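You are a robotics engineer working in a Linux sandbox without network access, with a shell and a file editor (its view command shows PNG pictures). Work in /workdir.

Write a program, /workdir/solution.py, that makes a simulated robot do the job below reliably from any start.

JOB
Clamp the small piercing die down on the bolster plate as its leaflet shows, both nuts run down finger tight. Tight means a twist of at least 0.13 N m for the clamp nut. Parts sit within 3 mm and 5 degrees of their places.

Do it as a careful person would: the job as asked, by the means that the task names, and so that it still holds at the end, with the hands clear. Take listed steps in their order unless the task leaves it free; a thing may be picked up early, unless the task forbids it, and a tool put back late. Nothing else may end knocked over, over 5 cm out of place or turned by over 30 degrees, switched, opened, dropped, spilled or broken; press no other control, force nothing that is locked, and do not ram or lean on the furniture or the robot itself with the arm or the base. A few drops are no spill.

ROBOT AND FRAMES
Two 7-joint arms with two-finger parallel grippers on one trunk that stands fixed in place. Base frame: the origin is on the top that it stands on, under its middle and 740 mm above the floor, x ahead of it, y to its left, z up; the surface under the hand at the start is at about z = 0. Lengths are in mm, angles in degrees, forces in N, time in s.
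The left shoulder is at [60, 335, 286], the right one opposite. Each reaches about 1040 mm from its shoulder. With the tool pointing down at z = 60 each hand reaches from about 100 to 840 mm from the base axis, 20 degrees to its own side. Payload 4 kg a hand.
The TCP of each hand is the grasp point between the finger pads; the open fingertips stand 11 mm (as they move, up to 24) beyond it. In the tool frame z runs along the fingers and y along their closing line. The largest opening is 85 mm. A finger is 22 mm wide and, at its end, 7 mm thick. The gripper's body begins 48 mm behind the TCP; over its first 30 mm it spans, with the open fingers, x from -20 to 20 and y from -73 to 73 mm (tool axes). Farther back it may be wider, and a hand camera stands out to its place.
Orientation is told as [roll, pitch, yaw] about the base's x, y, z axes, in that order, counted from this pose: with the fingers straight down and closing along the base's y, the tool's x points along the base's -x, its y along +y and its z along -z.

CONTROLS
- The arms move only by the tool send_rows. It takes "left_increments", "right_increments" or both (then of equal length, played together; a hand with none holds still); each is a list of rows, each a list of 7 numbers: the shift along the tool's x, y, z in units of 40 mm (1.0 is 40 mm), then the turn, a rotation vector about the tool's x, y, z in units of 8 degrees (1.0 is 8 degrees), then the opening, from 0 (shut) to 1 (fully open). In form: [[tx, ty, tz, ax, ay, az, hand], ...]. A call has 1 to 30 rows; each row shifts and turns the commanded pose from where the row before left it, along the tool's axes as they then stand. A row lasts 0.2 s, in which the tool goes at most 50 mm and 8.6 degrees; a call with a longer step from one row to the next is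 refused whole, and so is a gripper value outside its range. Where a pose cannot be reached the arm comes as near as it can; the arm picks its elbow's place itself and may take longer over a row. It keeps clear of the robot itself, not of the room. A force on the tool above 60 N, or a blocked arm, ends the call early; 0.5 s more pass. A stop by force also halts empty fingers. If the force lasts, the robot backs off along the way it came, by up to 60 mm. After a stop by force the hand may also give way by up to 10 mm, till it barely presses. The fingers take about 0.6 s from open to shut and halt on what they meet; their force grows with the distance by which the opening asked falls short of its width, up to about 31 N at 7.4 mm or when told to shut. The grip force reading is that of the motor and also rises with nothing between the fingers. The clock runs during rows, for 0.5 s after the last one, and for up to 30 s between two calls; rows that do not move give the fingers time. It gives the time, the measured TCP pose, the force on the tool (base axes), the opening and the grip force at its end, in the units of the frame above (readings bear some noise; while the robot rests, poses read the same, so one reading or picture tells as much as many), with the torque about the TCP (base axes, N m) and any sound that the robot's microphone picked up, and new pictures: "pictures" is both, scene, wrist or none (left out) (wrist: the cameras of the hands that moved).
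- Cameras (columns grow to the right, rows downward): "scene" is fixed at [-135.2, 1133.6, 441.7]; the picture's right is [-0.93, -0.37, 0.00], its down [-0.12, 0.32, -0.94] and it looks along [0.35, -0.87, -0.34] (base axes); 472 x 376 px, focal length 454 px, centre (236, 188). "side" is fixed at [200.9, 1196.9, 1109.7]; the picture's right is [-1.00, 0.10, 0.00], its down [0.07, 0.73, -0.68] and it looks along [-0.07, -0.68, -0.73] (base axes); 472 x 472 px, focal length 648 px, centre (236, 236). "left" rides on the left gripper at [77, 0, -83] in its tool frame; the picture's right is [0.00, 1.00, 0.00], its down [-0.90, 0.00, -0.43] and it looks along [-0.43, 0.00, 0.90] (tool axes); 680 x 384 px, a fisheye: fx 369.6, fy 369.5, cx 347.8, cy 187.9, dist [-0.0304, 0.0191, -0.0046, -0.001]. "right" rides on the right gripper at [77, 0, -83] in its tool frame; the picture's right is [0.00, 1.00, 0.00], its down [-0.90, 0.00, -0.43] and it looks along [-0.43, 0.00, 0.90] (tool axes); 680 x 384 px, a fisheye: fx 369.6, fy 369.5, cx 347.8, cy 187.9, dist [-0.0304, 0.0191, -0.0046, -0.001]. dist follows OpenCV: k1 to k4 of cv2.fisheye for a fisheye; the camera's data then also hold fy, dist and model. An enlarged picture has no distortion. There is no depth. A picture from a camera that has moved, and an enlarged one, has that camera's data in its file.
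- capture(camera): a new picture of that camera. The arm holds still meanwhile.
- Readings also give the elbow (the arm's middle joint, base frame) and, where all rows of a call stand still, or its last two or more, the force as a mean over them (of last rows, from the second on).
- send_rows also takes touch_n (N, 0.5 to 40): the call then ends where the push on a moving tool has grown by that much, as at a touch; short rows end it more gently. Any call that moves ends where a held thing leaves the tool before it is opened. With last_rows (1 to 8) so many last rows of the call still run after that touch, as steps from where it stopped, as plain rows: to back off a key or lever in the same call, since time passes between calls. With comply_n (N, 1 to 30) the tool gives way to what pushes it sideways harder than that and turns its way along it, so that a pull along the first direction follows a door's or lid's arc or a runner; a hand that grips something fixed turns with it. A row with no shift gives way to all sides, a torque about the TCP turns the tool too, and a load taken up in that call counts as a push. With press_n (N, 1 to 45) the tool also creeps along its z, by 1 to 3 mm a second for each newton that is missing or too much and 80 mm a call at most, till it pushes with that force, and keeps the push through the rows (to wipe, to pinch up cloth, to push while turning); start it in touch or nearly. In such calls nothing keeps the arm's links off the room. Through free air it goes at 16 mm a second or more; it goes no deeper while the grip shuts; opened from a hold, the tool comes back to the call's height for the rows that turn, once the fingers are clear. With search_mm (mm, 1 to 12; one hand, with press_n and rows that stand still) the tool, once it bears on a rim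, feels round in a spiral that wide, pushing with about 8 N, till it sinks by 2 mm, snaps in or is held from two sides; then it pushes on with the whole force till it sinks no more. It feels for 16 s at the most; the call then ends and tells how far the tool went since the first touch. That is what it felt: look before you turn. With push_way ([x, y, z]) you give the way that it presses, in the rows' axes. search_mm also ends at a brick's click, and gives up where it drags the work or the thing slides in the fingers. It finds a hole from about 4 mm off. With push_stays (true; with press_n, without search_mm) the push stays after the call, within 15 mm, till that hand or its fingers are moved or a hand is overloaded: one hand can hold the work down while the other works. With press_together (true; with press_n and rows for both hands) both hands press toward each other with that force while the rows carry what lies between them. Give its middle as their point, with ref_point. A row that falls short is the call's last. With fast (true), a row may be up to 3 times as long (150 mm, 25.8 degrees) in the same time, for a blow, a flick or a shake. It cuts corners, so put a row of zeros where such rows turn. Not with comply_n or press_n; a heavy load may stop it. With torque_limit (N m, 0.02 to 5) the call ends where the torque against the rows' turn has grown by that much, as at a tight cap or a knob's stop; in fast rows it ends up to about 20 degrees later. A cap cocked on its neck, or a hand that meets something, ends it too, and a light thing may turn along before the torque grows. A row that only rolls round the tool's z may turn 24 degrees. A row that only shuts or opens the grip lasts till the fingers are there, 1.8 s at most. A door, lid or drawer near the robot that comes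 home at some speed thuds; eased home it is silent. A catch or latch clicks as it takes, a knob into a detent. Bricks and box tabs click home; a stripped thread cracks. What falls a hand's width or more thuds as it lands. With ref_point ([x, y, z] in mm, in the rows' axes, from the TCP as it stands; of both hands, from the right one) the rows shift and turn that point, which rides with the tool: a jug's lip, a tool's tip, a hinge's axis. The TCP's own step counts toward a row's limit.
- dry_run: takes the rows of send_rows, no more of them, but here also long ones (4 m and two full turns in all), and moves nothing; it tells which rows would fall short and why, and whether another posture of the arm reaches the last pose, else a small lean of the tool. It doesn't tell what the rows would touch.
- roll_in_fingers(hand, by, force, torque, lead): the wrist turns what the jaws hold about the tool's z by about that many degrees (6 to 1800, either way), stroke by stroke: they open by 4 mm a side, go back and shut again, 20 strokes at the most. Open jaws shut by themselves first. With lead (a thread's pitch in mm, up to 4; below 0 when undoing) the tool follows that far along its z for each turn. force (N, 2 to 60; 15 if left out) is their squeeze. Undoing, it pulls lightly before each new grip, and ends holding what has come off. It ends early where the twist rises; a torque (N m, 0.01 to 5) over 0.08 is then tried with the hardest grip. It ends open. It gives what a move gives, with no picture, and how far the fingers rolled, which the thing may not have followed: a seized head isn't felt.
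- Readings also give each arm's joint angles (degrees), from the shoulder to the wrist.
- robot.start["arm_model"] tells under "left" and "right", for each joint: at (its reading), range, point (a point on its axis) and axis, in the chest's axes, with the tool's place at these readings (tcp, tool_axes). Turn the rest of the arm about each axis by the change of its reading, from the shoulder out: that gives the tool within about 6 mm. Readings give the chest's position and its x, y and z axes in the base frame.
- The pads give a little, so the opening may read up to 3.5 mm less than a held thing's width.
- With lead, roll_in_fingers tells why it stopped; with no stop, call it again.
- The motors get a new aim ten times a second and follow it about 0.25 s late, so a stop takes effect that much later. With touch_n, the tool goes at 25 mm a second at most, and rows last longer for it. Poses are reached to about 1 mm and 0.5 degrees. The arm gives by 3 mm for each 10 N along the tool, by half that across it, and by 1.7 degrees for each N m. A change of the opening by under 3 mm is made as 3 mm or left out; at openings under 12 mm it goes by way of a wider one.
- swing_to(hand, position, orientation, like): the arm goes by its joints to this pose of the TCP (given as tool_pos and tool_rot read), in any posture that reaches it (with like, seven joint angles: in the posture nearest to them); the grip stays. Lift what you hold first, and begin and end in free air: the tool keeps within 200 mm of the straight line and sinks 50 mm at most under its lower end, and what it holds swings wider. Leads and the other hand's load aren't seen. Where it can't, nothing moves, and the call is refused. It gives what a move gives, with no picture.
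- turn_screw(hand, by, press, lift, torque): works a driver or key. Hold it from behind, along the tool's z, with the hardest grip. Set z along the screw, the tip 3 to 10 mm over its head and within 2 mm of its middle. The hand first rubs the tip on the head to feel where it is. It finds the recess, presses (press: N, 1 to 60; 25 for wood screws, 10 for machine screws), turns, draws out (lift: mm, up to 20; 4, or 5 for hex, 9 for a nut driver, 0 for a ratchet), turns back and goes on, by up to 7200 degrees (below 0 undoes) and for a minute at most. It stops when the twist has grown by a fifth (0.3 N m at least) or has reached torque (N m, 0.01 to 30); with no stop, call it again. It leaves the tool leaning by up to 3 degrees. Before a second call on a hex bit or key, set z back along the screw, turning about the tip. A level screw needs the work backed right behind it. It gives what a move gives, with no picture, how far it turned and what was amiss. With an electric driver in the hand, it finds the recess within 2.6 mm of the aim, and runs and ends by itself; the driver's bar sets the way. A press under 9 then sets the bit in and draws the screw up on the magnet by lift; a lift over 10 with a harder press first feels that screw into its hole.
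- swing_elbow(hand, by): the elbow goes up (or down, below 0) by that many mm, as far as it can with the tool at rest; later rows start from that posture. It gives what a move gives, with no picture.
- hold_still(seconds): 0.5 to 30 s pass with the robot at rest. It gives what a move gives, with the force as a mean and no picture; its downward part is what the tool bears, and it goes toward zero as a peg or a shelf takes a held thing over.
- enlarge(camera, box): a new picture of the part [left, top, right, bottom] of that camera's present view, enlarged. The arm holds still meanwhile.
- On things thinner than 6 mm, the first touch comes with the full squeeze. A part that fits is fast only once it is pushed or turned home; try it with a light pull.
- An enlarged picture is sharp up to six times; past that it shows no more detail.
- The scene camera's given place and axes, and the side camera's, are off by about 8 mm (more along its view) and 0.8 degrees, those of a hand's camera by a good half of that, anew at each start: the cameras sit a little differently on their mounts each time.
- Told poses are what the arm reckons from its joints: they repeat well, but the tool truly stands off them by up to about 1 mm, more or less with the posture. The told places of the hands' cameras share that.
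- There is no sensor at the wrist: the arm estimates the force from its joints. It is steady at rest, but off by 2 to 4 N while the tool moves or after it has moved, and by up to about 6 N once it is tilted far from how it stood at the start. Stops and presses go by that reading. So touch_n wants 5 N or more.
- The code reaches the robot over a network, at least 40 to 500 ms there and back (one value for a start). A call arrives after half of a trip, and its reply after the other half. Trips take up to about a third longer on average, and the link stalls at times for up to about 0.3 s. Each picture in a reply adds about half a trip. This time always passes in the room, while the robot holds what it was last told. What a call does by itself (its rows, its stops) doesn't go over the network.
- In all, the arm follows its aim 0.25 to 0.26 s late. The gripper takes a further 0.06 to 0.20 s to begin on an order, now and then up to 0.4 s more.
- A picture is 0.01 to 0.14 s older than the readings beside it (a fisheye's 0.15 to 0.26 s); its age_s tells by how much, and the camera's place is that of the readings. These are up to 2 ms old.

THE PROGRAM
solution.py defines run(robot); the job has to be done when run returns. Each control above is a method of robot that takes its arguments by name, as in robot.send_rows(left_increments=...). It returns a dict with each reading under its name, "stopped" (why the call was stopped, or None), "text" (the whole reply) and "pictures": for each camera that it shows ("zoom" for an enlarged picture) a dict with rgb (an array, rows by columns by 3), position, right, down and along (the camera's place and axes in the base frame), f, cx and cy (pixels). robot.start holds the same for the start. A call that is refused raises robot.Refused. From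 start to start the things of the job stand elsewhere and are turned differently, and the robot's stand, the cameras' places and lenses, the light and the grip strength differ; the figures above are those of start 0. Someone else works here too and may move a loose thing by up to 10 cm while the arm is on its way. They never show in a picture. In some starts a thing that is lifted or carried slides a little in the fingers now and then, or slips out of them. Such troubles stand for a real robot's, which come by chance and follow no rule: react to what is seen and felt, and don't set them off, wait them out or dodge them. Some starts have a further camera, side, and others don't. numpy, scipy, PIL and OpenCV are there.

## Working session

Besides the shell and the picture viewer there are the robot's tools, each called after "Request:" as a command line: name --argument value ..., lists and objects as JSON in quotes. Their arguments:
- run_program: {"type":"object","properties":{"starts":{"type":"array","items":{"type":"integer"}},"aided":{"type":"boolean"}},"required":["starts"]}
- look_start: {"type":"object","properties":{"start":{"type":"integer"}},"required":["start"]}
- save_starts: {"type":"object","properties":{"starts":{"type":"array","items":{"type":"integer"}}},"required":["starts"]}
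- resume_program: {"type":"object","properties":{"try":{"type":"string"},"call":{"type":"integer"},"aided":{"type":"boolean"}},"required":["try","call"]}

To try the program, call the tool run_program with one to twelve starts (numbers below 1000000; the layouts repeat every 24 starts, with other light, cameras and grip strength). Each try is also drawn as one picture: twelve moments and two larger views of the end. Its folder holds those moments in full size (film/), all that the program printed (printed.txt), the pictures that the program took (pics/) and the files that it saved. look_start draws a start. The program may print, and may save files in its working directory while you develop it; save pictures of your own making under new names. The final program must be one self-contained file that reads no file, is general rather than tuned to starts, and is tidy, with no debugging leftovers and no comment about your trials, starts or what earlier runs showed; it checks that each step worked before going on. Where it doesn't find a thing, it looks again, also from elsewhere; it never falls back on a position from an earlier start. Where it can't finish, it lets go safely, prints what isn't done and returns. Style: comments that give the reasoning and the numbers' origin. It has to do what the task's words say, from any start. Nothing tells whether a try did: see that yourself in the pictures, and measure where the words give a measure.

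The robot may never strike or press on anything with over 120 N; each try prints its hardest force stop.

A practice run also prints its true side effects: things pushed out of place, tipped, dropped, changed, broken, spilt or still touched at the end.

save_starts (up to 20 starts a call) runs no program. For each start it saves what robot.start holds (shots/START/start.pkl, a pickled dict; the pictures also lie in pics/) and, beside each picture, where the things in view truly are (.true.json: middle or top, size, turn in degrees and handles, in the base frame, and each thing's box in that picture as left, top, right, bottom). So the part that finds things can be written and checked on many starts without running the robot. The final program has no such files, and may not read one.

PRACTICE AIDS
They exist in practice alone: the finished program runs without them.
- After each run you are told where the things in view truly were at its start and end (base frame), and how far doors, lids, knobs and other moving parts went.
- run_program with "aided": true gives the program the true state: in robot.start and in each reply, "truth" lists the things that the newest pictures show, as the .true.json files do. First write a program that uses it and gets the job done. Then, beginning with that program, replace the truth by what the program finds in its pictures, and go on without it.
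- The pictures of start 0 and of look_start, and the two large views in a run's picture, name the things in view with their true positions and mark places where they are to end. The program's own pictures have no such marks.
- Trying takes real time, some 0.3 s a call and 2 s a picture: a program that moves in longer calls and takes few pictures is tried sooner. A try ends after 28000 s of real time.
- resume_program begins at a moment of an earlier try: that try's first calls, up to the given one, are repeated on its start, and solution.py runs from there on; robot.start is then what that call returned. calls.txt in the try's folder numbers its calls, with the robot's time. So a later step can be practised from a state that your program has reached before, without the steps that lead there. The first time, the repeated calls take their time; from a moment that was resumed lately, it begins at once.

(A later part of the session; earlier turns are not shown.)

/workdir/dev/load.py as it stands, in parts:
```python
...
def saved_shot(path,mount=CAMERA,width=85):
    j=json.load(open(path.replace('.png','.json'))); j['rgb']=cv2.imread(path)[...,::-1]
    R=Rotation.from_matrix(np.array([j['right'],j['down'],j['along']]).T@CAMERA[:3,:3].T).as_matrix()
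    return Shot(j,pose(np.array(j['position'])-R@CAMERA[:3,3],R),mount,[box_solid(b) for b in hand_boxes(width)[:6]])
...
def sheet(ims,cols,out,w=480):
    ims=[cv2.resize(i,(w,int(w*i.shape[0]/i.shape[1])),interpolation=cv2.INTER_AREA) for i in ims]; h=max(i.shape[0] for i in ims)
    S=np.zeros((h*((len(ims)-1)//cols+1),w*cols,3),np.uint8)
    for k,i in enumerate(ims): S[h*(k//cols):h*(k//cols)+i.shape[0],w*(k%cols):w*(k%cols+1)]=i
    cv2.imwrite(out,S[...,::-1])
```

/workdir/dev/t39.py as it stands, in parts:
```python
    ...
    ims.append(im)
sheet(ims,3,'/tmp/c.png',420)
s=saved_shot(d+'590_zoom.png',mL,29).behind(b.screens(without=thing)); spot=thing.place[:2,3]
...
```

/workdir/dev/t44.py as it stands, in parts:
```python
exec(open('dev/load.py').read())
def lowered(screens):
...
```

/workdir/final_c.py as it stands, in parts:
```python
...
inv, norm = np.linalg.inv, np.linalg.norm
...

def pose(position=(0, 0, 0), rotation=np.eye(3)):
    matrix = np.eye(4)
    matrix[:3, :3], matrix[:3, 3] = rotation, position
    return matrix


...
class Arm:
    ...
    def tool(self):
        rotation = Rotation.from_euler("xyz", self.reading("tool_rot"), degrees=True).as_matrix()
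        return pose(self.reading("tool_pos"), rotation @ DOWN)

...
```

Request:
run_program --starts '[236,237,238,239,240,241,242,243,244,245,246,247]'

```text
start 236: the program ran to its end; ended at 1423 s after 651 calls; force stops 0; side effects: none; picture: runs/044_start236/film.png
truly, at the start (base frame, mm): piercing die middle [270.0, 431.0, 15.0], turned 82.0 degrees; riser block middle [584.0, 471.0, 13.0], turned 180.0 degrees; heel block middle [444.0, 103.0, 19.0], turned 73.0 degrees; hairpin strap middle [163.0, -116.0, 6.0], turned 151.0 degrees; clamp washer middle [440.0, -116.0, 15.0], turned -125.0 degrees; riser block middle [227.0, 311.0, 13.0], turned -177.0 degrees; heel block middle [426.0, 473.0, 19.0], turned 82.0 degrees; hairpin strap middle [544.0, -137.0, 6.0], turned 52.0 degrees; clamp washer middle [409.0, -160.0, 15.0], turned -125.0 degrees; clamp nut middle [193.0, 179.0, 9.0], turned -33.0 degrees; clamp nut middle [153.0, 126.0, 9.0], turned 140.0 degrees; washer rest middle [425.0, -138.0, 6.0], turned -125.0 degrees; clamping leaflet middle [607.0, 205.0, 133.0], turned -85.0 degrees; trial blank middle [331.0, -305.0, 40.0], turned -90.0 degrees; side gauge middle [509.0, -290.0, 4.0], turned 0.0 degrees; blank stand middle [346.0, -305.0, 20.0], turned -90.0 degrees
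truly, at the end (base frame, mm): piercing die middle [346.0, 170.0, 65.0], turned 90.0 degrees; riser block middle [346.0, 134.0, 37.0], turned 90.0 degrees; heel block middle [347.0, 30.0, 43.0], turned 163.0 degrees; hairpin strap middle [347.0, 272.0, 68.0], turned 90.0 degrees; clamp washer middle [346.0, 252.0, 77.0], turned -36.0 degrees; riser block middle [346.0, 206.0, 37.0], turned -90.0 degrees; heel block middle [346.0, 310.0, 43.0], turned -99.0 degrees; hairpin strap middle [347.0, 68.0, 68.0], turned -90.0 degrees; clamp washer middle [346.0, 88.0, 77.0], turned -33.0 degrees; clamp nut middle [346.0, 252.0, 89.0], turned 105.0 degrees; clamp nut middle [346.0, 88.0, 89.0], turned -78.0 degrees; die insert middle [226.0, -365.0, 7.0], turned -90.0 degrees; trial blank middle [331.0, -305.0, 40.0], turned -90.0 degrees; blank stand middle [346.0, -305.0, 20.0], turned -90.0 degrees; die insert middle [226.0, -285.0, 7.0], turned 90.0 degrees; die insert middle [226.0, -795.0, 7.0], turned 90.0 degrees
The die is clamped: all parts are at their places and both nuts are tight.

start 237: the program ran to its end; ended at 1484 s after 650 calls; force stops 0; side effects: none; picture: runs/044_start237/film.png
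truly, at the start (base frame, mm): piercing die middle [171.0, 438.0, 15.0], turned -20.0 degrees; riser block middle [226.0, 218.0, 13.0], turned -14.0 degrees; heel block middle [410.0, 379.0, 19.0], turned 143.0 degrees; hairpin strap middle [172.0, 90.0, 6.0], turned 113.0 degrees; clamp washer middle [197.0, -46.0, 15.0], turned -89.0 degrees; riser block middle [481.0, 552.0, 13.0], turned 8.0 degrees; heel block middle [536.0, 444.0, 19.0], turned 80.0 degrees; hairpin strap middle [454.0, -103.0, 6.0], turned -157.0 degrees; clamp washer middle [198.0, -100.0, 15.0], turned -89.0 degrees; clamp nut middle [443.0, 257.0, 9.0], turned 70.0 degrees; clamp nut middle [123.0, -82.0, 9.0], turned 51.0 degrees; clamping leaflet middle [611.0, 195.0, 133.0], turned -91.0 degrees; washer rest middle [197.0, -73.0, 6.0], turned -89.0 degrees; light switch rocker middle [735.0, 450.0, 503.0], turned to 7.0 degrees (shut -7.0, open 7.0); door lever middle [772.0, 861.0, 281.0], turned to -0.0 degrees (shut 0.0, open 40.0)
truly, at the end (base frame, mm): piercing die middle [347.0, 170.0, 65.0], turned -90.0 degrees; riser block middle [346.0, 134.0, 37.0], turned -90.0 degrees; heel block middle [346.0, 310.0, 43.0], turned -37.0 degrees; hairpin strap middle [347.0, 69.0, 68.0], turned -90.0 degrees; clamp washer middle [346.0, 252.0, 77.0], turned 1.0 degrees; riser block middle [346.0, 206.0, 37.0], turned -90.0 degrees; heel block middle [346.0, 30.0, 43.0], turned -130.0 degrees; hairpin strap middle [345.0, 271.0, 68.0], turned 90.0 degrees; clamp washer middle [346.0, 88.0, 77.0], turned 3.0 degrees; clamp nut middle [346.0, 252.0, 89.0], turned 106.0 degrees; clamp nut middle [346.0, 88.0, 89.0], turned 107.0 degrees; die insert middle [226.0, -365.0, 7.0], turned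 -90.0 degrees; trial blank middle [331.0, -305.0, 40.0], turned -90.0 degrees; die insert middle [226.0, -285.0, 7.0], turned 90.0 degrees; die insert middle [226.0, -795.0, 7.0], turned 90.0 degrees; die leaflet middle [630.0, -580.0, 133.0], turned -90.0 degrees
truly, parts that move: light switch rocker turns from -7 (shut) to 7 (open) degrees: 7 at the start, 7 to 7 on the way, 7 at the end; door lever turns from 0 (shut) to 40 (open) degrees: -0 at the start, -0 to -0 on the way, -0 at the end
Trying again: the fingers shut to 0 mm at the riser block.
The die is clamped: all parts are at their places and both nuts are tight.

start 238: the program ran to its end; ended at 1242 s after 638 calls; force stops 0; side effects: none; picture: runs/044_start238/film.png
truly, at the start (base frame, mm): piercing die middle [182.0, 447.0, 15.0], turned 171.0 degrees; riser block middle [344.0, 542.0, 13.0], turned -49.0 degrees; heel block middle [226.0, 349.0, 19.0], turned 74.0 degrees; hairpin strap middle [110.0, -170.0, 6.0], turned -16.0 degrees; clamp washer middle [202.0, 89.0, 15.0], turned -77.0 degrees; riser block middle [592.0, 529.0, 13.0], turned 93.0 degrees; heel block middle [438.0, 507.0, 19.0], turned -132.0 degrees; hairpin strap middle [379.0, -83.0, 6.0], turned -74.0 degrees; clamp washer middle [214.0, 36.0, 15.0], turned -77.0 degrees; clamp nut middle [449.0, 250.0, 9.0], turned -64.0 degrees; clamp nut middle [502.0, -65.0, 9.0], turned -13.0 degrees; washer rest middle [208.0, 63.0, 6.0], turned -77.0 degrees; clamping leaflet middle [598.0, 188.0, 133.0], turned -90.0 degrees; trial blank middle [331.0, -255.0, 40.0], turned -90.0 degrees; blank stand middle [346.0, -255.0, 20.0], turned -90.0 degrees; die insert middle [226.0, -235.0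, 7.0], turned 90.0 degrees
truly, at the end (base frame, mm): piercing die middle [346.0, 220.0, 65.0], turned 90.0 degrees; riser block middle [346.0, 256.0, 37.0], turned 90.0 degrees; heel block middle [346.0, 79.0, 43.0], turned 14.0 degrees; hairpin strap middle [347.0, 117.0, 68.0], turned -90.0 degrees; clamp washer middle [347.0, 138.0, 77.0], turned 76.0 degrees; riser block middle [346.0, 184.0, 37.0], turned -90.0 degrees; heel block middle [347.0, 360.0, 43.0], turned 49.0 degrees; hairpin strap middle [346.0, 322.0, 68.0], turned 90.0 degrees; clamp washer middle [346.0, 302.0, 77.0], turned 132.0 degrees; clamp nut middle [346.0, 302.0, 89.0], turned -16.0 degrees; clamp nut middle [346.0, 138.0, 89.0], turned 44.0 degrees; die insert middle [226.0, -745.0, 7.0], turned 90.0 degrees; die insert middle [226.0, -315.0, 7.0], turned -90.0 degrees; trial blank middle [331.0, -255.0, 40.0], turned -90.0 degrees; stripper bar middle [361.0, -790.0, 5.0], turned 0.0 degrees; die leaflet middle [630.0, -530.0, 133.0], turned -90.0 degrees
The die is clamped: all parts are at their places and both nuts are tight.

start 239: the program ran to its end; ended at 1292 s after 632 calls; force stops 0; side effects: none; picture: runs/044_start239/film.png
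truly, at the start (base frame, mm): piercing die middle [355.0, 569.0, 15.0], turned -176.0 degrees; riser block middle [169.0, 413.0, 13.0], turned -126.0 degrees; heel block middle [299.0, 452.0, 19.0], turned -65.0 degrees; hairpin strap middle [193.0, 163.0, 6.0], turned -40.0 degrees; clamp washer middle [316.0, -16.0, 15.0], turned -80.0 degrees; riser block middle [212.0, 287.0, 13.0], turned -131.0 degrees; heel block middle [504.0, 484.0, 19.0], turned -104.0 degrees; hairpin strap middle [472.0, -94.0, 6.0], turned -140.0 degrees; clamp washer middle [326.0, -70.0, 15.0], turned -80.0 degrees; clamp nut middle [114.0, 24.0, 9.0], turned 48.0 degrees; clamp nut middle [38.0, 88.0, 9.0], turned -119.0 degrees; light switch rocker middle [735.0, 500.0, 503.0], turned to 7.0 degrees (shut -7.0, open 7.0); clamping leaflet middle [574.0, 215.0, 133.0], turned -92.0 degrees; washer rest middle [321.0, -43.0, 6.0], turned -80.0 degrees
truly, at the end (base frame, mm): piercing die middle [347.0, 220.0, 65.0], turned 90.0 degrees; riser block middle [346.0, 184.0, 37.0], turned 90.0 degrees; heel block middle [346.0, 80.0, 43.0], turned 54.0 degrees; hairpin strap middle [347.0, 119.0, 68.0], turned -90.0 degrees; clamp washer middle [346.0, 302.0, 77.0], turned 8.0 degrees; riser block middle [346.0, 256.0, 37.0], turned -90.0 degrees; heel block middle [346.0, 360.0, 43.0], turned 75.0 degrees; hairpin strap middle [346.0, 321.0, 68.0], turned 90.0 degrees; clamp washer middle [346.0, 137.0, 77.0], turned 11.0 degrees; clamp nut middle [346.0, 302.0, 89.0], turned 105.0 degrees; clamp nut middle [346.0, 138.0, 89.0], turned -78.0 degrees; die insert middle [226.0, -745.0, 7.0], turned 90.0 degrees; die insert middle [226.0, -315.0, 7.0], turned -90.0 degrees; trial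 blank middle [331.0, -255.0, 40.0], turned -90.0 degrees; stripper bar middle [361.0, -790.0, 5.0], turned 0.0 degrees; die leaflet middle [630.0, -530.0, 133.0], turned -90.0 degrees
truly, parts that move: light switch rocker turns from -7 (shut) to 7 (open) degrees: 7 at the start, 7 to 7 on the way, 7 at the end
The die is clamped: all parts are at their places and both nuts are tight.

start 240: the program ran to its end; ended at 1480 s after 759 calls; force stops 0; side effects: none; picture: runs/044_start240/film.png
truly, at the start (base frame, mm): piercing die middle [87.0, 561.0, 15.0], turned -152.0 degrees; riser block middle [189.0, 314.0, 13.0], turned 8.0 degrees; heel block middle [360.0, 481.0, 19.0], turned -98.0 degrees; hairpin strap middle [145.0, 46.0, 6.0], turned 27.0 degrees; clamp washer middle [321.0, -32.0, 15.0], turned -85.0 degrees; riser block middle [253.0, 499.0, 13.0], turned 97.0 degrees; heel block middle [389.0, 327.0, 19.0], turned 101.0 degrees; hairpin strap middle [456.0, -64.0, 6.0], turned -84.0 degrees; clamp washer middle [325.0, -85.0, 15.0], turned -85.0 degrees; clamp nut middle [414.0, 33.0, 9.0], turned -34.0 degrees; clamp nut middle [185.0, 220.0, 9.0], turned -13.0 degrees; light switch rocker middle [685.0, 500.0, 503.0], turned to 7.0 degrees (shut -7.0, open 7.0); washer rest middle [323.0, -58.0, 6.0], turned -85.0 degrees; clamping leaflet middle [554.0, 252.0, 133.0], turned -87.0 degrees; trial blank middle [281.0, -255.0, 40.0], turned -90.0 degrees; blank stand middle [296.0, -255.0, 20.0], turned -90.0 degrees
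truly, at the end (base frame, mm): piercing die middle [295.0, 220.0, 65.0], turned 90.0 degrees; riser block middle [296.0, 256.0, 37.0], turned 90.0 degrees; heel block middle [296.0, 360.0, 43.0], turned -158.0 degrees; hairpin strap middle [296.0, 119.0, 68.0], turned -90.0 degrees; clamp washer middle [296.0, 138.0, 77.0], turned 6.0 degrees; riser block middle [296.0, 184.0, 37.0], turned -90.0 degrees; heel block middle [297.0, 80.0, 43.0], turned -18.0 degrees; hairpin strap middle [296.0, 322.0, 68.0], turned 90.0 degrees; clamp washer middle [296.0, 303.0, 77.0], turned 95.0 degrees; clamp nut middle [296.0, 302.0, 89.0], turned -166.0 degrees; clamp nut middle [296.0, 138.0, 89.0], turned 45.0 degrees; die leaflet middle [580.0, -530.0, 133.0], turned -90.0 degrees; die insert middle [176.0, -745.0, 7.0], turned 90.0 degrees; trial blank middle [281.0, -255.0, 40.0], turned -90.0 degrees; stripper bar middle [311.0, -790.0, 5.0], turned 0.0 degrees; die insert middle [176.0, -315.0, 7.0], turned -90.0 degrees
truly, parts that move: light switch rocker turns from -7 (shut) to 7 (open) degrees: 7 at the start, 7 to 7 on the way, 7 at the end
Trying again: the hairpin strap has slipped out of the fingers.
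The die is clamped: all parts are at their places and both nuts are tight.

start 241: the program ran to its end; ended at 1427 s after 684 calls; force stops 0; side effects: none; picture: runs/044_start241/film.png
truly, at the start (base frame, mm): piercing die middle [301.0, 481.0, 15.0], turned -155.0 degrees; riser block middle [561.0, 433.0, 13.0], turned -116.0 degrees; heel block middle [200.0, 210.0, 19.0], turned -97.0 degrees; hairpin strap middle [170.0, 113.0, 6.0], turned -47.0 degrees; clamp washer middle [305.0, -56.0, 15.0], turned -97.0 degrees; riser block middle [170.0, 373.0, 13.0], turned 5.0 degrees; heel block middle [424.0, 525.0, 19.0], turned 154.0 degrees; hairpin strap middle [395.0, -132.0, 6.0], turned -45.0 degrees; clamp washer middle [298.0, -109.0, 15.0], turned -97.0 degrees; clamp nut middle [250.0, -209.0, 9.0], turned -128.0 degrees; clamp nut middle [175.0, 5.0, 9.0], turned 171.0 degrees; washer rest middle [302.0, -82.0, 6.0], turned -97.0 degrees; clamping leaflet middle [630.0, 140.0, 133.0], turned -91.0 degrees; door lever middle [772.0, 861.0, 281.0], turned to -0.0 degrees (shut 0.0, open 40.0)
truly, at the end (base frame, mm): piercing die middle [346.0, 169.0, 65.0], turned -90.0 degrees; riser block middle [346.0, 206.0, 37.0], turned 90.0 degrees; heel block middle [346.0, 30.0, 43.0], turned -127.0 degrees; hairpin strap middle [346.0, 68.0, 68.0], turned -90.0 degrees; clamp washer middle [345.0, 252.0, 77.0], turned 82.0 degrees; riser block middle [346.0, 134.0, 37.0], turned -90.0 degrees; heel block middle [346.0, 309.0, 43.0], turned -26.0 degrees; hairpin strap middle [347.0, 273.0, 68.0], turned 90.0 degrees; clamp washer middle [345.0, 87.0, 77.0], turned -3.0 degrees; clamp nut middle [346.0, 88.0, 89.0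], turned -72.0 degrees; clamp nut middle [346.0, 252.0, 89.0], turned -132.0 degrees; die insert middle [226.0, -365.0, 7.0], turned -90.0 degrees; trial blank middle [331.0, -305.0, 40.0], turned -90.0 degrees; die insert middle [226.0, -285.0, 7.0], turned 90.0 degrees; die insert middle [226.0, -795.0, 7.0], turned 90.0 degrees; die leaflet middle [630.0, -580.0, 133.0], turned -90.0 degrees
truly, parts that move: door lever turns from 0 (shut) to 40 (open) degrees: -0 at the start, -0 to -0 on the way, -0 at the end
The die is clamped: all parts are at their places and both nuts are tight.

start 242: the program ran to its end; ended at 1561 s after 774 calls; force stops 0; side effects: none; picture: runs/044_start242/film.png
truly, at the start (base frame, mm): piercing die middle [232.0, 516.0, 15.0], turned 102.0 degrees; riser block middle [394.0, 168.0, 13.0], turned -80.0 degrees; heel block middle [44.0, 210.0, 19.0], turned -19.0 degrees; hairpin strap middle [118.0, -50.0, 6.0], turned 99.0 degrees; clamp washer middle [330.0, -52.0, 15.0], turned -117.0 degrees; riser block middle [142.0, 171.0, 13.0], turned -85.0 degrees; heel block middle [582.0, 489.0, 19.0], turned 1.0 degrees; hairpin strap middle [476.0, -129.0, 6.0], turned 170.0 degrees; clamp washer middle [305.0, -100.0, 15.0], turned -117.0 degrees; clamp nut middle [169.0, 78.0, 9.0], turned -69.0 degrees; clamp nut middle [217.0, 198.0, 9.0], turned 132.0 degrees; clamping leaflet middle [562.0, 170.0, 133.0], turned -89.0 degrees; washer rest middle [317.0, -76.0, 6.0], turned -117.0 degrees; trial blank middle [281.0, -305.0, 40.0], turned -90.0 degrees
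truly, at the end (base frame, mm): piercing die middle [296.0, 171.0, 65.0], turned -90.0 degrees; riser block middle [296.0, 134.0, 37.0], turned -90.0 degrees; heel block middle [296.0, 30.0, 43.0], turned 71.0 degrees; hairpin strap middle [296.0, 69.0, 68.0], turned -90.0 degrees; clamp washer middle [296.0, 252.0, 77.0], turned -147.0 degrees; riser block middle [296.0, 207.0, 37.0], turned -90.0 degrees; heel block middle [295.0, 310.0, 43.0], turned -59.0 degrees; hairpin strap middle [297.0, 273.0, 68.0], turned 90.0 degrees; clamp washer middle [296.0, 88.0, 77.0], turned -30.0 degrees; clamp nut middle [296.0, 252.0, 89.0], turned 105.0 degrees; clamp nut middle [296.0, 88.0, 89.0], turned -103.0 degrees; trial blank middle [281.0, -305.0, 40.0], turned -90.0 degrees; die leaflet middle [580.0, -580.0, 133.0], turned -90.0 degrees; blank stand middle [296.0, -305.0, 20.0], turned -90.0 degrees; die insert middle [176.0, -365.0, 7.0], turned -90.0 degrees; stripper bar middle [394.0, -320.0, 5.0], turned 0.0 degrees
truly, parts that move: door lever turns from 0 (shut) to 40 (open) degrees: -0 at the start, -0 to -0 on the way, -0 at the end
Trying again: no way to take the riser block holds good on a close look.
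The die is clamped: all parts are at their places and both nuts are tight.

start 243: the program ran to its end; ended at 1424 s after 605 calls; force stops 0; side effects: none; picture: runs/044_start243/film.png
truly, at the start (base frame, mm): piercing die middle [121.0, 133.0, 15.0], turned 0.0 degrees; riser block middle [387.0, 438.0, 13.0], turned -154.0 degrees; heel block middle [190.0, 211.0, 19.0], turned 152.0 degrees; hairpin strap middle [187.0, 0.0, 6.0], turned 90.0 degrees; clamp washer middle [394.0, -41.0, 15.0], turned -95.0 degrees; riser block middle [242.0, 515.0, 13.0], turned 29.0 degrees; heel block middle [317.0, 587.0, 19.0], turned 147.0 degrees; hairpin strap middle [546.0, -54.0, 6.0], turned 120.0 degrees; clamp washer middle [390.0, -95.0, 15.0], turned -95.0 degrees; clamp nut middle [492.0, 44.0, 9.0], turned -82.0 degrees; clamp nut middle [223.0, -184.0, 9.0], turned -147.0 degrees; clamping leaflet middle [556.0, 304.0, 133.0], turned -85.0 degrees; washer rest middle [392.0, -68.0, 6.0], turned -95.0 degrees; trial blank middle [331.0, -305.0, 40.0], turned -90.0 degrees; blank stand middle [346.0, -305.0, 20.0], turned -90.0 degrees
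truly, at the end (base frame, mm): piercing die middle [346.0, 170.0, 65.0], turned -90.0 degrees; riser block middle [346.0, 206.0, 37.0], turned 90.0 degrees; heel block middle [347.0, 31.0, 43.0], turned 122.0 degrees; hairpin strap middle [346.0, 272.0, 68.0], turned 90.0 degrees; clamp washer middle [346.0, 252.0, 77.0], turned -6.0 degrees; riser block middle [346.0, 134.0, 37.0], turned 90.0 degrees; heel block middle [346.0, 309.0, 43.0], turned -34.0 degrees; hairpin strap middle [346.0, 69.0, 68.0], turned -90.0 degrees; clamp washer middle [345.0, 88.0, 77.0], turned 0.0 degrees; clamp nut middle [346.0, 252.0, 89.0], turned -17.0 degrees; clamp nut middle [346.0, 88.0, 89.0], turned -78.0 degrees; die insert middle [226.0, -365.0, 7.0], turned -90.0 degrees; trial blank middle [331.0, -305.0, 40.0], turned -90.0 degrees; blank stand middle [346.0, -305.0, 20.0], turned -90.0 degrees; die insert middle [226.0, -285.0, 7.0], turned 90.0 degrees; die insert middle [226.0, -795.0, 7.0], turned 90.0 degrees
The die is clamped: all parts are at their places and both nuts are tight.

start 244: the program ran to its end; ended at 1355 s after 671 calls; force stops 0; side effects: none; picture: runs/044_start244/film.png
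truly, at the start (base frame, mm): piercing die middle [246.0, 548.0, 15.0], turned 19.0 degrees; riser block middle [191.0, 331.0, 13.0], turned -127.0 degrees; heel block middle [358.0, 442.0, 19.0], turned -20.0 degrees; hairpin strap middle [237.0, 120.0, 6.0], turned -68.0 degrees; clamp washer middle [315.0, -55.0, 15.0], turned -57.0 degrees; riser block middle [613.0, 491.0, 13.0], turned -83.0 degrees; heel block middle [431.0, 500.0, 19.0], turned -127.0 degrees; hairpin strap middle [429.0, -102.0, 6.0], turned 104.0 degrees; clamp washer middle [345.0, -100.0, 15.0], turned -57.0 degrees; clamp nut middle [260.0, 23.0, 9.0], turned -9.0 degrees; clamp nut middle [190.0, 215.0, 9.0], turned -123.0 degrees; washer rest middle [330.0, -77.0, 6.0], turned -57.0 degrees; clamping leaflet middle [565.0, 238.0, 133.0], turned -91.0 degrees; trial blank middle [331.0, -255.0, 40.0], turned -90.0 degrees; blank stand middle [346.0, -255.0, 20.0], turned -90.0 degrees; light switch rocker middle [734.0, 500.0, 503.0], turned to 7.0 degrees (shut -7.0, open 7.0)
truly, at the end (base frame, mm): piercing die middle [346.0, 220.0, 65.0], turned 90.0 degrees; riser block middle [346.0, 256.0, 37.0], turned -90.0 degrees; heel block middle [346.0, 361.0, 43.0], turned 160.0 degrees; hairpin strap middle [346.0, 118.0, 68.0], turned -90.0 degrees; clamp washer middle [347.0, 302.0, 77.0], turned 36.0 degrees; riser block middle [346.0, 184.0, 37.0], turned -90.0 degrees; heel block middle [346.0, 80.0, 43.0], turned 23.0 degrees; hairpin strap middle [347.0, 323.0, 68.0], turned 90.0 degrees; clamp washer middle [347.0, 138.0, 77.0], turned 30.0 degrees; clamp nut middle [346.0, 302.0, 89.0], turned 45.0 degrees; clamp nut middle [346.0, 138.0, 89.0], turned 46.0 degrees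; die insert middle [226.0, -745.0, 7.0], turned 90.0 degrees; die insert middle [226.0, -315.0, 7.0], turned -90.0 degrees; trial blank middle [331.0, -255.0, 40.0], turned -90.0 degrees; stripper bar middle [361.0, -790.0, 5.0], turned 0.0 degrees; die leaflet middle [630.0, -530.0, 133.0], turned -90.0 degrees
truly, parts that move: light switch rocker turns from -7 (shut) to 7 (open) degrees: 7 at the start, 7 to 7 on the way, 7 at the end
The die is clamped: all parts are at their places and both nuts are tight.

start 245: the program ran to its end; ended at 1271 s after 613 calls; force stops 0; side effects: none; picture: runs/044_start245/film.png
truly, at the start (base frame, mm): piercing die middle [239.0, 542.0, 15.0], turned -173.0 degrees; riser block middle [446.0, 352.0, 13.0], turned -42.0 degrees; heel block middle [441.0, 497.0, 19.0], turned 72.0 degrees; hairpin strap middle [185.0, -112.0, 6.0], turned -107.0 degrees; clamp washer middle [358.0, -6.0, 15.0], turned -94.0 degrees; riser block middle [185.0, 394.0, 13.0], turned -164.0 degrees; heel block middle [609.0, 498.0, 19.0], turned 163.0 degrees; hairpin strap middle [196.0, 23.0, 6.0], turned -27.0 degrees; clamp washer middle [354.0, -60.0, 15.0], turned -94.0 degrees; clamp nut middle [452.0, 256.0, 9.0], turned -67.0 degrees; clamp nut middle [167.0, 234.0, 9.0], turned -171.0 degrees; washer rest middle [356.0, -33.0, 6.0], turned -94.0 degrees; clamping leaflet middle [612.0, 101.0, 133.0], turned -94.0 degrees; trial blank middle [331.0, -255.0, 40.0], turned -90.0 degrees; blank stand middle [346.0, -255.0, 20.0], turned -90.0 degrees; side gauge middle [509.0, -240.0, 4.0], turned 0.0 degrees
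truly, at the end (base frame, mm): piercing die middle [346.0, 219.0, 65.0], turned -90.0 degrees; riser block middle [346.0, 256.0, 37.0], turned 90.0 degrees; heel block middle [346.0, 360.0, 43.0], turned -109.0 degrees; hairpin strap middle [347.0, 117.0, 68.0], turned -90.0 degrees; clamp washer middle [345.0, 138.0, 77.0], turned -5.0 degrees; riser block middle [346.0, 184.0, 37.0], turned 90.0 degrees; heel block middle [347.0, 79.0, 43.0], turned -47.0 degrees; hairpin strap middle [346.0, 321.0, 68.0], turned 90.0 degrees; clamp washer middle [346.0, 301.0, 77.0], turned -16.0 degrees; clamp nut middle [346.0, 302.0, 89.0], turned -16.0 degrees; clamp nut middle [346.0, 138.0, 89.0], turned -135.0 degrees; die insert middle [226.0, -745.0, 7.0], turned 90.0 degrees; die insert middle [226.0, -315.0, 7.0], turned -90.0 degrees; trial blank middle [331.0, -255.0, 40.0], turned -90.0 degrees; stripper bar middle [361.0, -790.0, 5.0], turned 0.0 degrees; die leaflet middle [630.0, -530.0, 133.0], turned -90.0 degrees
Trying again: the fingers met something on their way to the piercing die.
The die is clamped: all parts are at their places and both nuts are tight.

start 246: the program ran to its end; ended at 1366 s after 628 calls; force stops 0; side effects: none; picture: runs/044_start246/film.png
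truly, at the start (base frame, mm): piercing die middle [178.0, 421.0, 15.0], turned 134.0 degrees; riser block middle [179.0, 274.0, 13.0], turned 93.0 degrees; heel block middle [544.0, 440.0, 19.0], turned -146.0 degrees; hairpin strap middle [455.0, 64.0, 6.0], turned -90.0 degrees; clamp washer middle [219.0, -27.0, 15.0], turned -54.0 degrees; riser block middle [300.0, 369.0, 13.0], turned -66.0 degrees; heel block middle [309.0, 449.0, 19.0], turned -52.0 degrees; hairpin strap middle [537.0, -119.0, 6.0], turned 94.0 degrees; clamp washer middle [250.0, -71.0, 15.0], turned -54.0 degrees; clamp nut middle [224.0, 114.0, 9.0], turned 134.0 degrees; clamp nut middle [436.0, -131.0, 9.0], turned 147.0 degrees; clamping leaflet middle [617.0, 178.0, 133.0], turned -91.0 degrees; washer rest middle [234.0, -49.0, 6.0], turned -54.0 degrees
truly, at the end (base frame, mm): piercing die middle [346.0, 170.0, 65.0], turned 90.0 degrees; riser block middle [346.0, 207.0, 37.0], turned 90.0 degrees; heel block middle [347.0, 310.0, 43.0], turned 34.0 degrees; hairpin strap middle [347.0, 272.0, 68.0], turned 90.0 degrees; clamp washer middle [346.0, 87.0, 77.0], turned 32.0 degrees; riser block middle [346.0, 134.0, 37.0], turned -90.0 degrees; heel block middle [347.0, 30.0, 43.0], turned 69.0 degrees; hairpin strap middle [347.0, 67.0, 68.0], turned -90.0 degrees; clamp washer middle [345.0, 252.0, 77.0], turned 35.0 degrees; clamp nut middle [346.0, 88.0, 89.0], turned -74.0 degrees; clamp nut middle [346.0, 252.0, 89.0], turned 169.0 degrees; die insert middle [226.0, -365.0, 7.0], turned -90.0 degrees; trial blank middle [331.0, -305.0, 40.0], turned -90.0 degrees; blank stand middle [346.0, -305.0, 20.0], turned -90.0 degrees; die insert middle [226.0, -285.0,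 7.0], turned 90.0 degrees; die insert middle [226.0, -795.0, 7.0], turned 90.0 degrees
Trying again: the fingers shut to 0 mm at the piercing die.
The die is clamped: all parts are at their places and both nuts are tight.

start 247: the program ran to its end; ended at 1242 s after 619 calls; force stops 0; side effects: none; picture: runs/044_start247/film.png
truly, at the start (base frame, mm): piercing die middle [215.0, 454.0, 15.0], turned -20.0 degrees; riser block middle [188.0, 348.0, 13.0], turned -21.0 degrees; heel block middle [422.0, 606.0, 19.0], turned 96.0 degrees; hairpin strap middle [171.0, -9.0, 6.0], turned -147.0 degrees; clamp washer middle [303.0, 4.0, 15.0], turned -82.0 degrees; riser block middle [425.0, 455.0, 13.0], turned 93.0 degrees; heel block middle [358.0, 575.0, 19.0], turned 105.0 degrees; hairpin strap middle [409.0, -67.0, 6.0], turned 2.0 degrees; clamp washer middle [310.0, -50.0, 15.0], turned -82.0 degrees; clamp nut middle [450.0, 153.0, 9.0], turned -129.0 degrees; clamp nut middle [322.0, -121.0, 9.0], turned 34.0 degrees; washer rest middle [307.0, -23.0, 6.0], turned -82.0 degrees; trial blank middle [331.0, -255.0, 40.0], turned -90.0 degrees; blank stand middle [346.0, -255.0, 20.0], turned -90.0 degrees; clamping leaflet middle [607.0, 255.0, 133.0], turned -84.0 degrees; side gauge middle [509.0, -240.0, 4.0], turned 0.0 degrees
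truly, at the end (base frame, mm): piercing die middle [346.0, 220.0, 65.0], turned -90.0 degrees; riser block middle [346.0, 185.0, 37.0], turned 90.0 degrees; heel block middle [346.0, 79.0, 43.0], turned -114.0 degrees; hairpin strap middle [346.0, 322.0, 68.0], turned 90.0 degrees; clamp washer middle [346.0, 303.0, 77.0], turned 11.0 degrees; riser block middle [346.0, 256.0, 37.0], turned -90.0 degrees; heel block middle [347.0, 360.0, 43.0], turned -75.0 degrees; hairpin strap middle [346.0, 117.0, 68.0], turned -90.0 degrees; clamp washer middle [346.0, 138.0, 77.0], turned 4.0 degrees; clamp nut middle [346.0, 302.0, 89.0], turned -77.0 degrees; clamp nut middle [346.0, 138.0, 89.0], turned 115.0 degrees; die insert middle [226.0, -745.0, 7.0], turned 90.0 degrees; die insert middle [226.0, -315.0, 7.0], turned -90.0 degrees; trial blank middle [331.0, -255.0, 40.0], turned -90.0 degrees; stripper bar middle [361.0, -790.0, 5.0], turned 0.0 degrees; die leaflet middle [630.0, -530.0, 133.0], turned -90.0 degrees
The die is clamped: all parts are at their places and both nuts are tight.
```

```bash
cd /workdir; cmp solution.py final_c.py && grep -nEi 'open\(|pickle|truth|start [0-9]|run [0-9]|trial|debug|TODO|import ' solution.py | head -20; sed -n 1,40p solution.py; cat > dev/t45.py <<'EOF'
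exec(open('dev/load.py').read())
F=sorted(glob.glob('runs/044_start245/pics/*zoom.png')); ims=[]
for f in F[14:]:
    j=json.load(open(f.replace('.png','.json'))); p=np.array(j['position'])
    if norm(p[:2]-(239,542))<190 and len(ims)<6:
        s=saved_shot(f); im=s.rgb.astype(np.uint8).copy(); cv2.putText(im,f[-12:-9]+str(s.tool[:3,3].round()),(10,40),0,1,(255,255,0),2); ims.append(im); print(f[-12:],s.tool[:3,3])
sheet(ims,3,'/tmp/c.png',400)
F=sorted(glob.glob('runs/044_start242/pics/*zoom.png'))
for f in F[14:38]: print(f[-12:-9],saved_shot(f).tool[:3,3].round(),end='; ')
EOF
python3 dev/t45.py
```

```text
7:import collections
8:import contextlib
9:import copy
10:import functools
11:import itertools
13:import cv2
14:import numpy as np
15:from scipy.spatial.transform import Rotation
320:    "trial blank", (185, 120, 41), 180, 41,
"""Clamp the piercing die on the bolster plate, in the order of the leaflet.

Everything is found with the hand cameras by fitting the known outlines of the
parts to edges in the pictures.  Lengths are in mm, angles in degrees, forces
in N; a pose is a 4 x 4 matrix, in the base frame unless said otherwise.
"""
import collections
import contextlib
import copy
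import functools
import itertools

import cv2
import numpy as np
from scipy.spatial.transform import Rotation

inv, norm = np.linalg.inv, np.linalg.norm


class Trouble(Exception):
    """A step has not worked; the message says what was seen or felt."""


# ---------------------------------------------------------------- geometry

def pose(position=(0, 0, 0), rotation=np.eye(3)):
    matrix = np.eye(4)
    matrix[:3, :3], matrix[:3, 3] = rotation, position
    return matrix


def turn(vector):
    return Rotation.from_rotvec(vector, degrees=True).as_matrix()


def turn_vector(rotation):
    return Rotation.from_matrix(rotation[:3, :3]).as_rotvec(degrees=True)


def flat(x=0.0, y=0.0, z=0.0, yaw=0.0):
152_zoom.png [178.26 414.71 153.52]
167_zoom.png [178.63 414.96  31.34]
193_zoom.png [241.27 543.38 160.21]
207_zoom.png [238.33 543.31 158.36]
217_zoom.png [189.49 559.95 305.01]
229_zoom.png [284.82 504.85 160.24]
091 [297. 209. 240.]; 096 [298. 129. 150.]; 101 [297. 210. 150.]; 106 [297. 129. 240.]; 115 [142. 170. 144.]; 130 [142. 170.  22.]; 136 [297. 205.  98.]; 137 [297. 205.  98.]; 147 [298. 205. 138.]; 148 [298. 206. 138.]; 153 [420. 173. 154.]; 171 [394. 170. 149.]; 188 [420. 172. 154.]; 204 [395. 170. 149.]; 221 [420. 172. 154.]; 237 [394. 170. 149.]; 242 [395. 167. 159.]; 258 [421. 171. 155.]; 262 [409. 147. 175.]; 279 [395. 170. 149.]; 284 [395. 170. 169.]; 307 [419. 172.  31.]; 312 [324. 134. 107.]; 313 [324. 134. 107.]; 
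```

View /tmp/c.png

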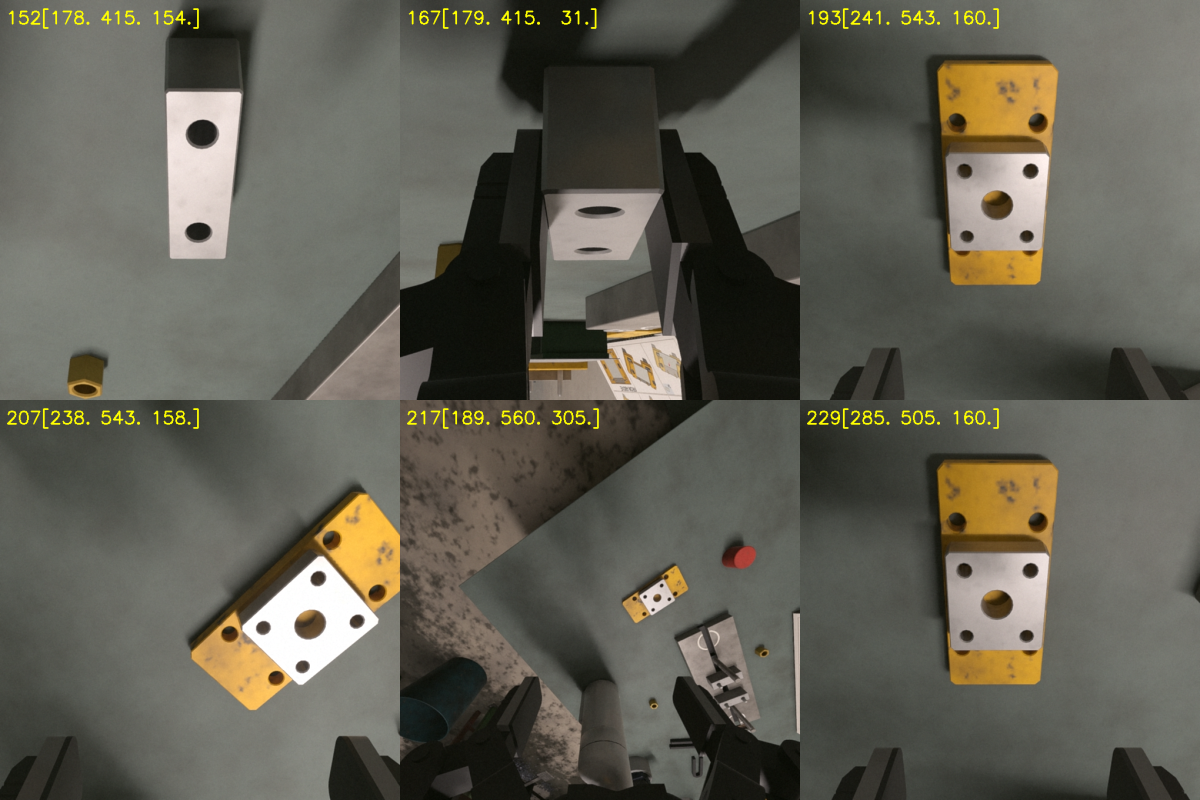

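```bash
cd /workdir && for d in runs/00[1-3]_*; do echo $d $(wc -l < $d/solution.py) lines $(wc -l < $d/calls.txt) calls; head -3 $d/calls.txt; done; cat runs/001_*/solution.py | head -30; cmp solution.py final_c.py && cmp solution.py runs/044_start247/solution.py && echo same
```

```text
runs/002_start1 lines calls
same
bash: runs/002_start1/solution.py: No such file or directory
bash: runs/002_start1/calls.txt: No such file or directory
head: cannot open 'runs/002_start1/calls.txt' for reading: No such file or directory
cat: 'runs/001_*/solution.py': No such file or directory
```

```bash
cd /workdir && ls runs | head -12; for d in $(ls -d runs/00*); do [ -f $d/solution.py ] && echo $d $(wc -l < $d/solution.py) lines $(wc -l < $d/calls.txt) calls; done; d=$(ls runs/00*/solution.py | head -1); echo $d; head -25 $d
```

```text
002_start1
004_start0
005_start0
006_start0
007_start0
008_start0
009_start0
010_start2
011_start1
011_start14
011_start17
011_start19
runs/004_start0 9 lines 3 calls
runs/005_start0 37 lines 13 calls
runs/006_start0 48 lines 15 calls
runs/007_start0 76 lines 30 calls
runs/008_start0 76 lines 40 calls
runs/009_start0 76 lines 45 calls
runs/004_start0/solution.py
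import numpy as np
def run(robot):
    r = robot.enlarge(camera="scene", box=[0,70,200,250])
    print(r["text"])
    print({k:(v if k!='rgb' else v.shape) for k,v in r["pictures"]["zoom"].items()})
    r = robot.enlarge(camera="right", box=[340,160,680,384])
    print({k:(v if k!='rgb' else v.shape) for k,v in r["pictures"]["zoom"].items()})
    r = robot.enlarge(camera="scene", box=[140,150,280,260])
    print(dir(robot))
```

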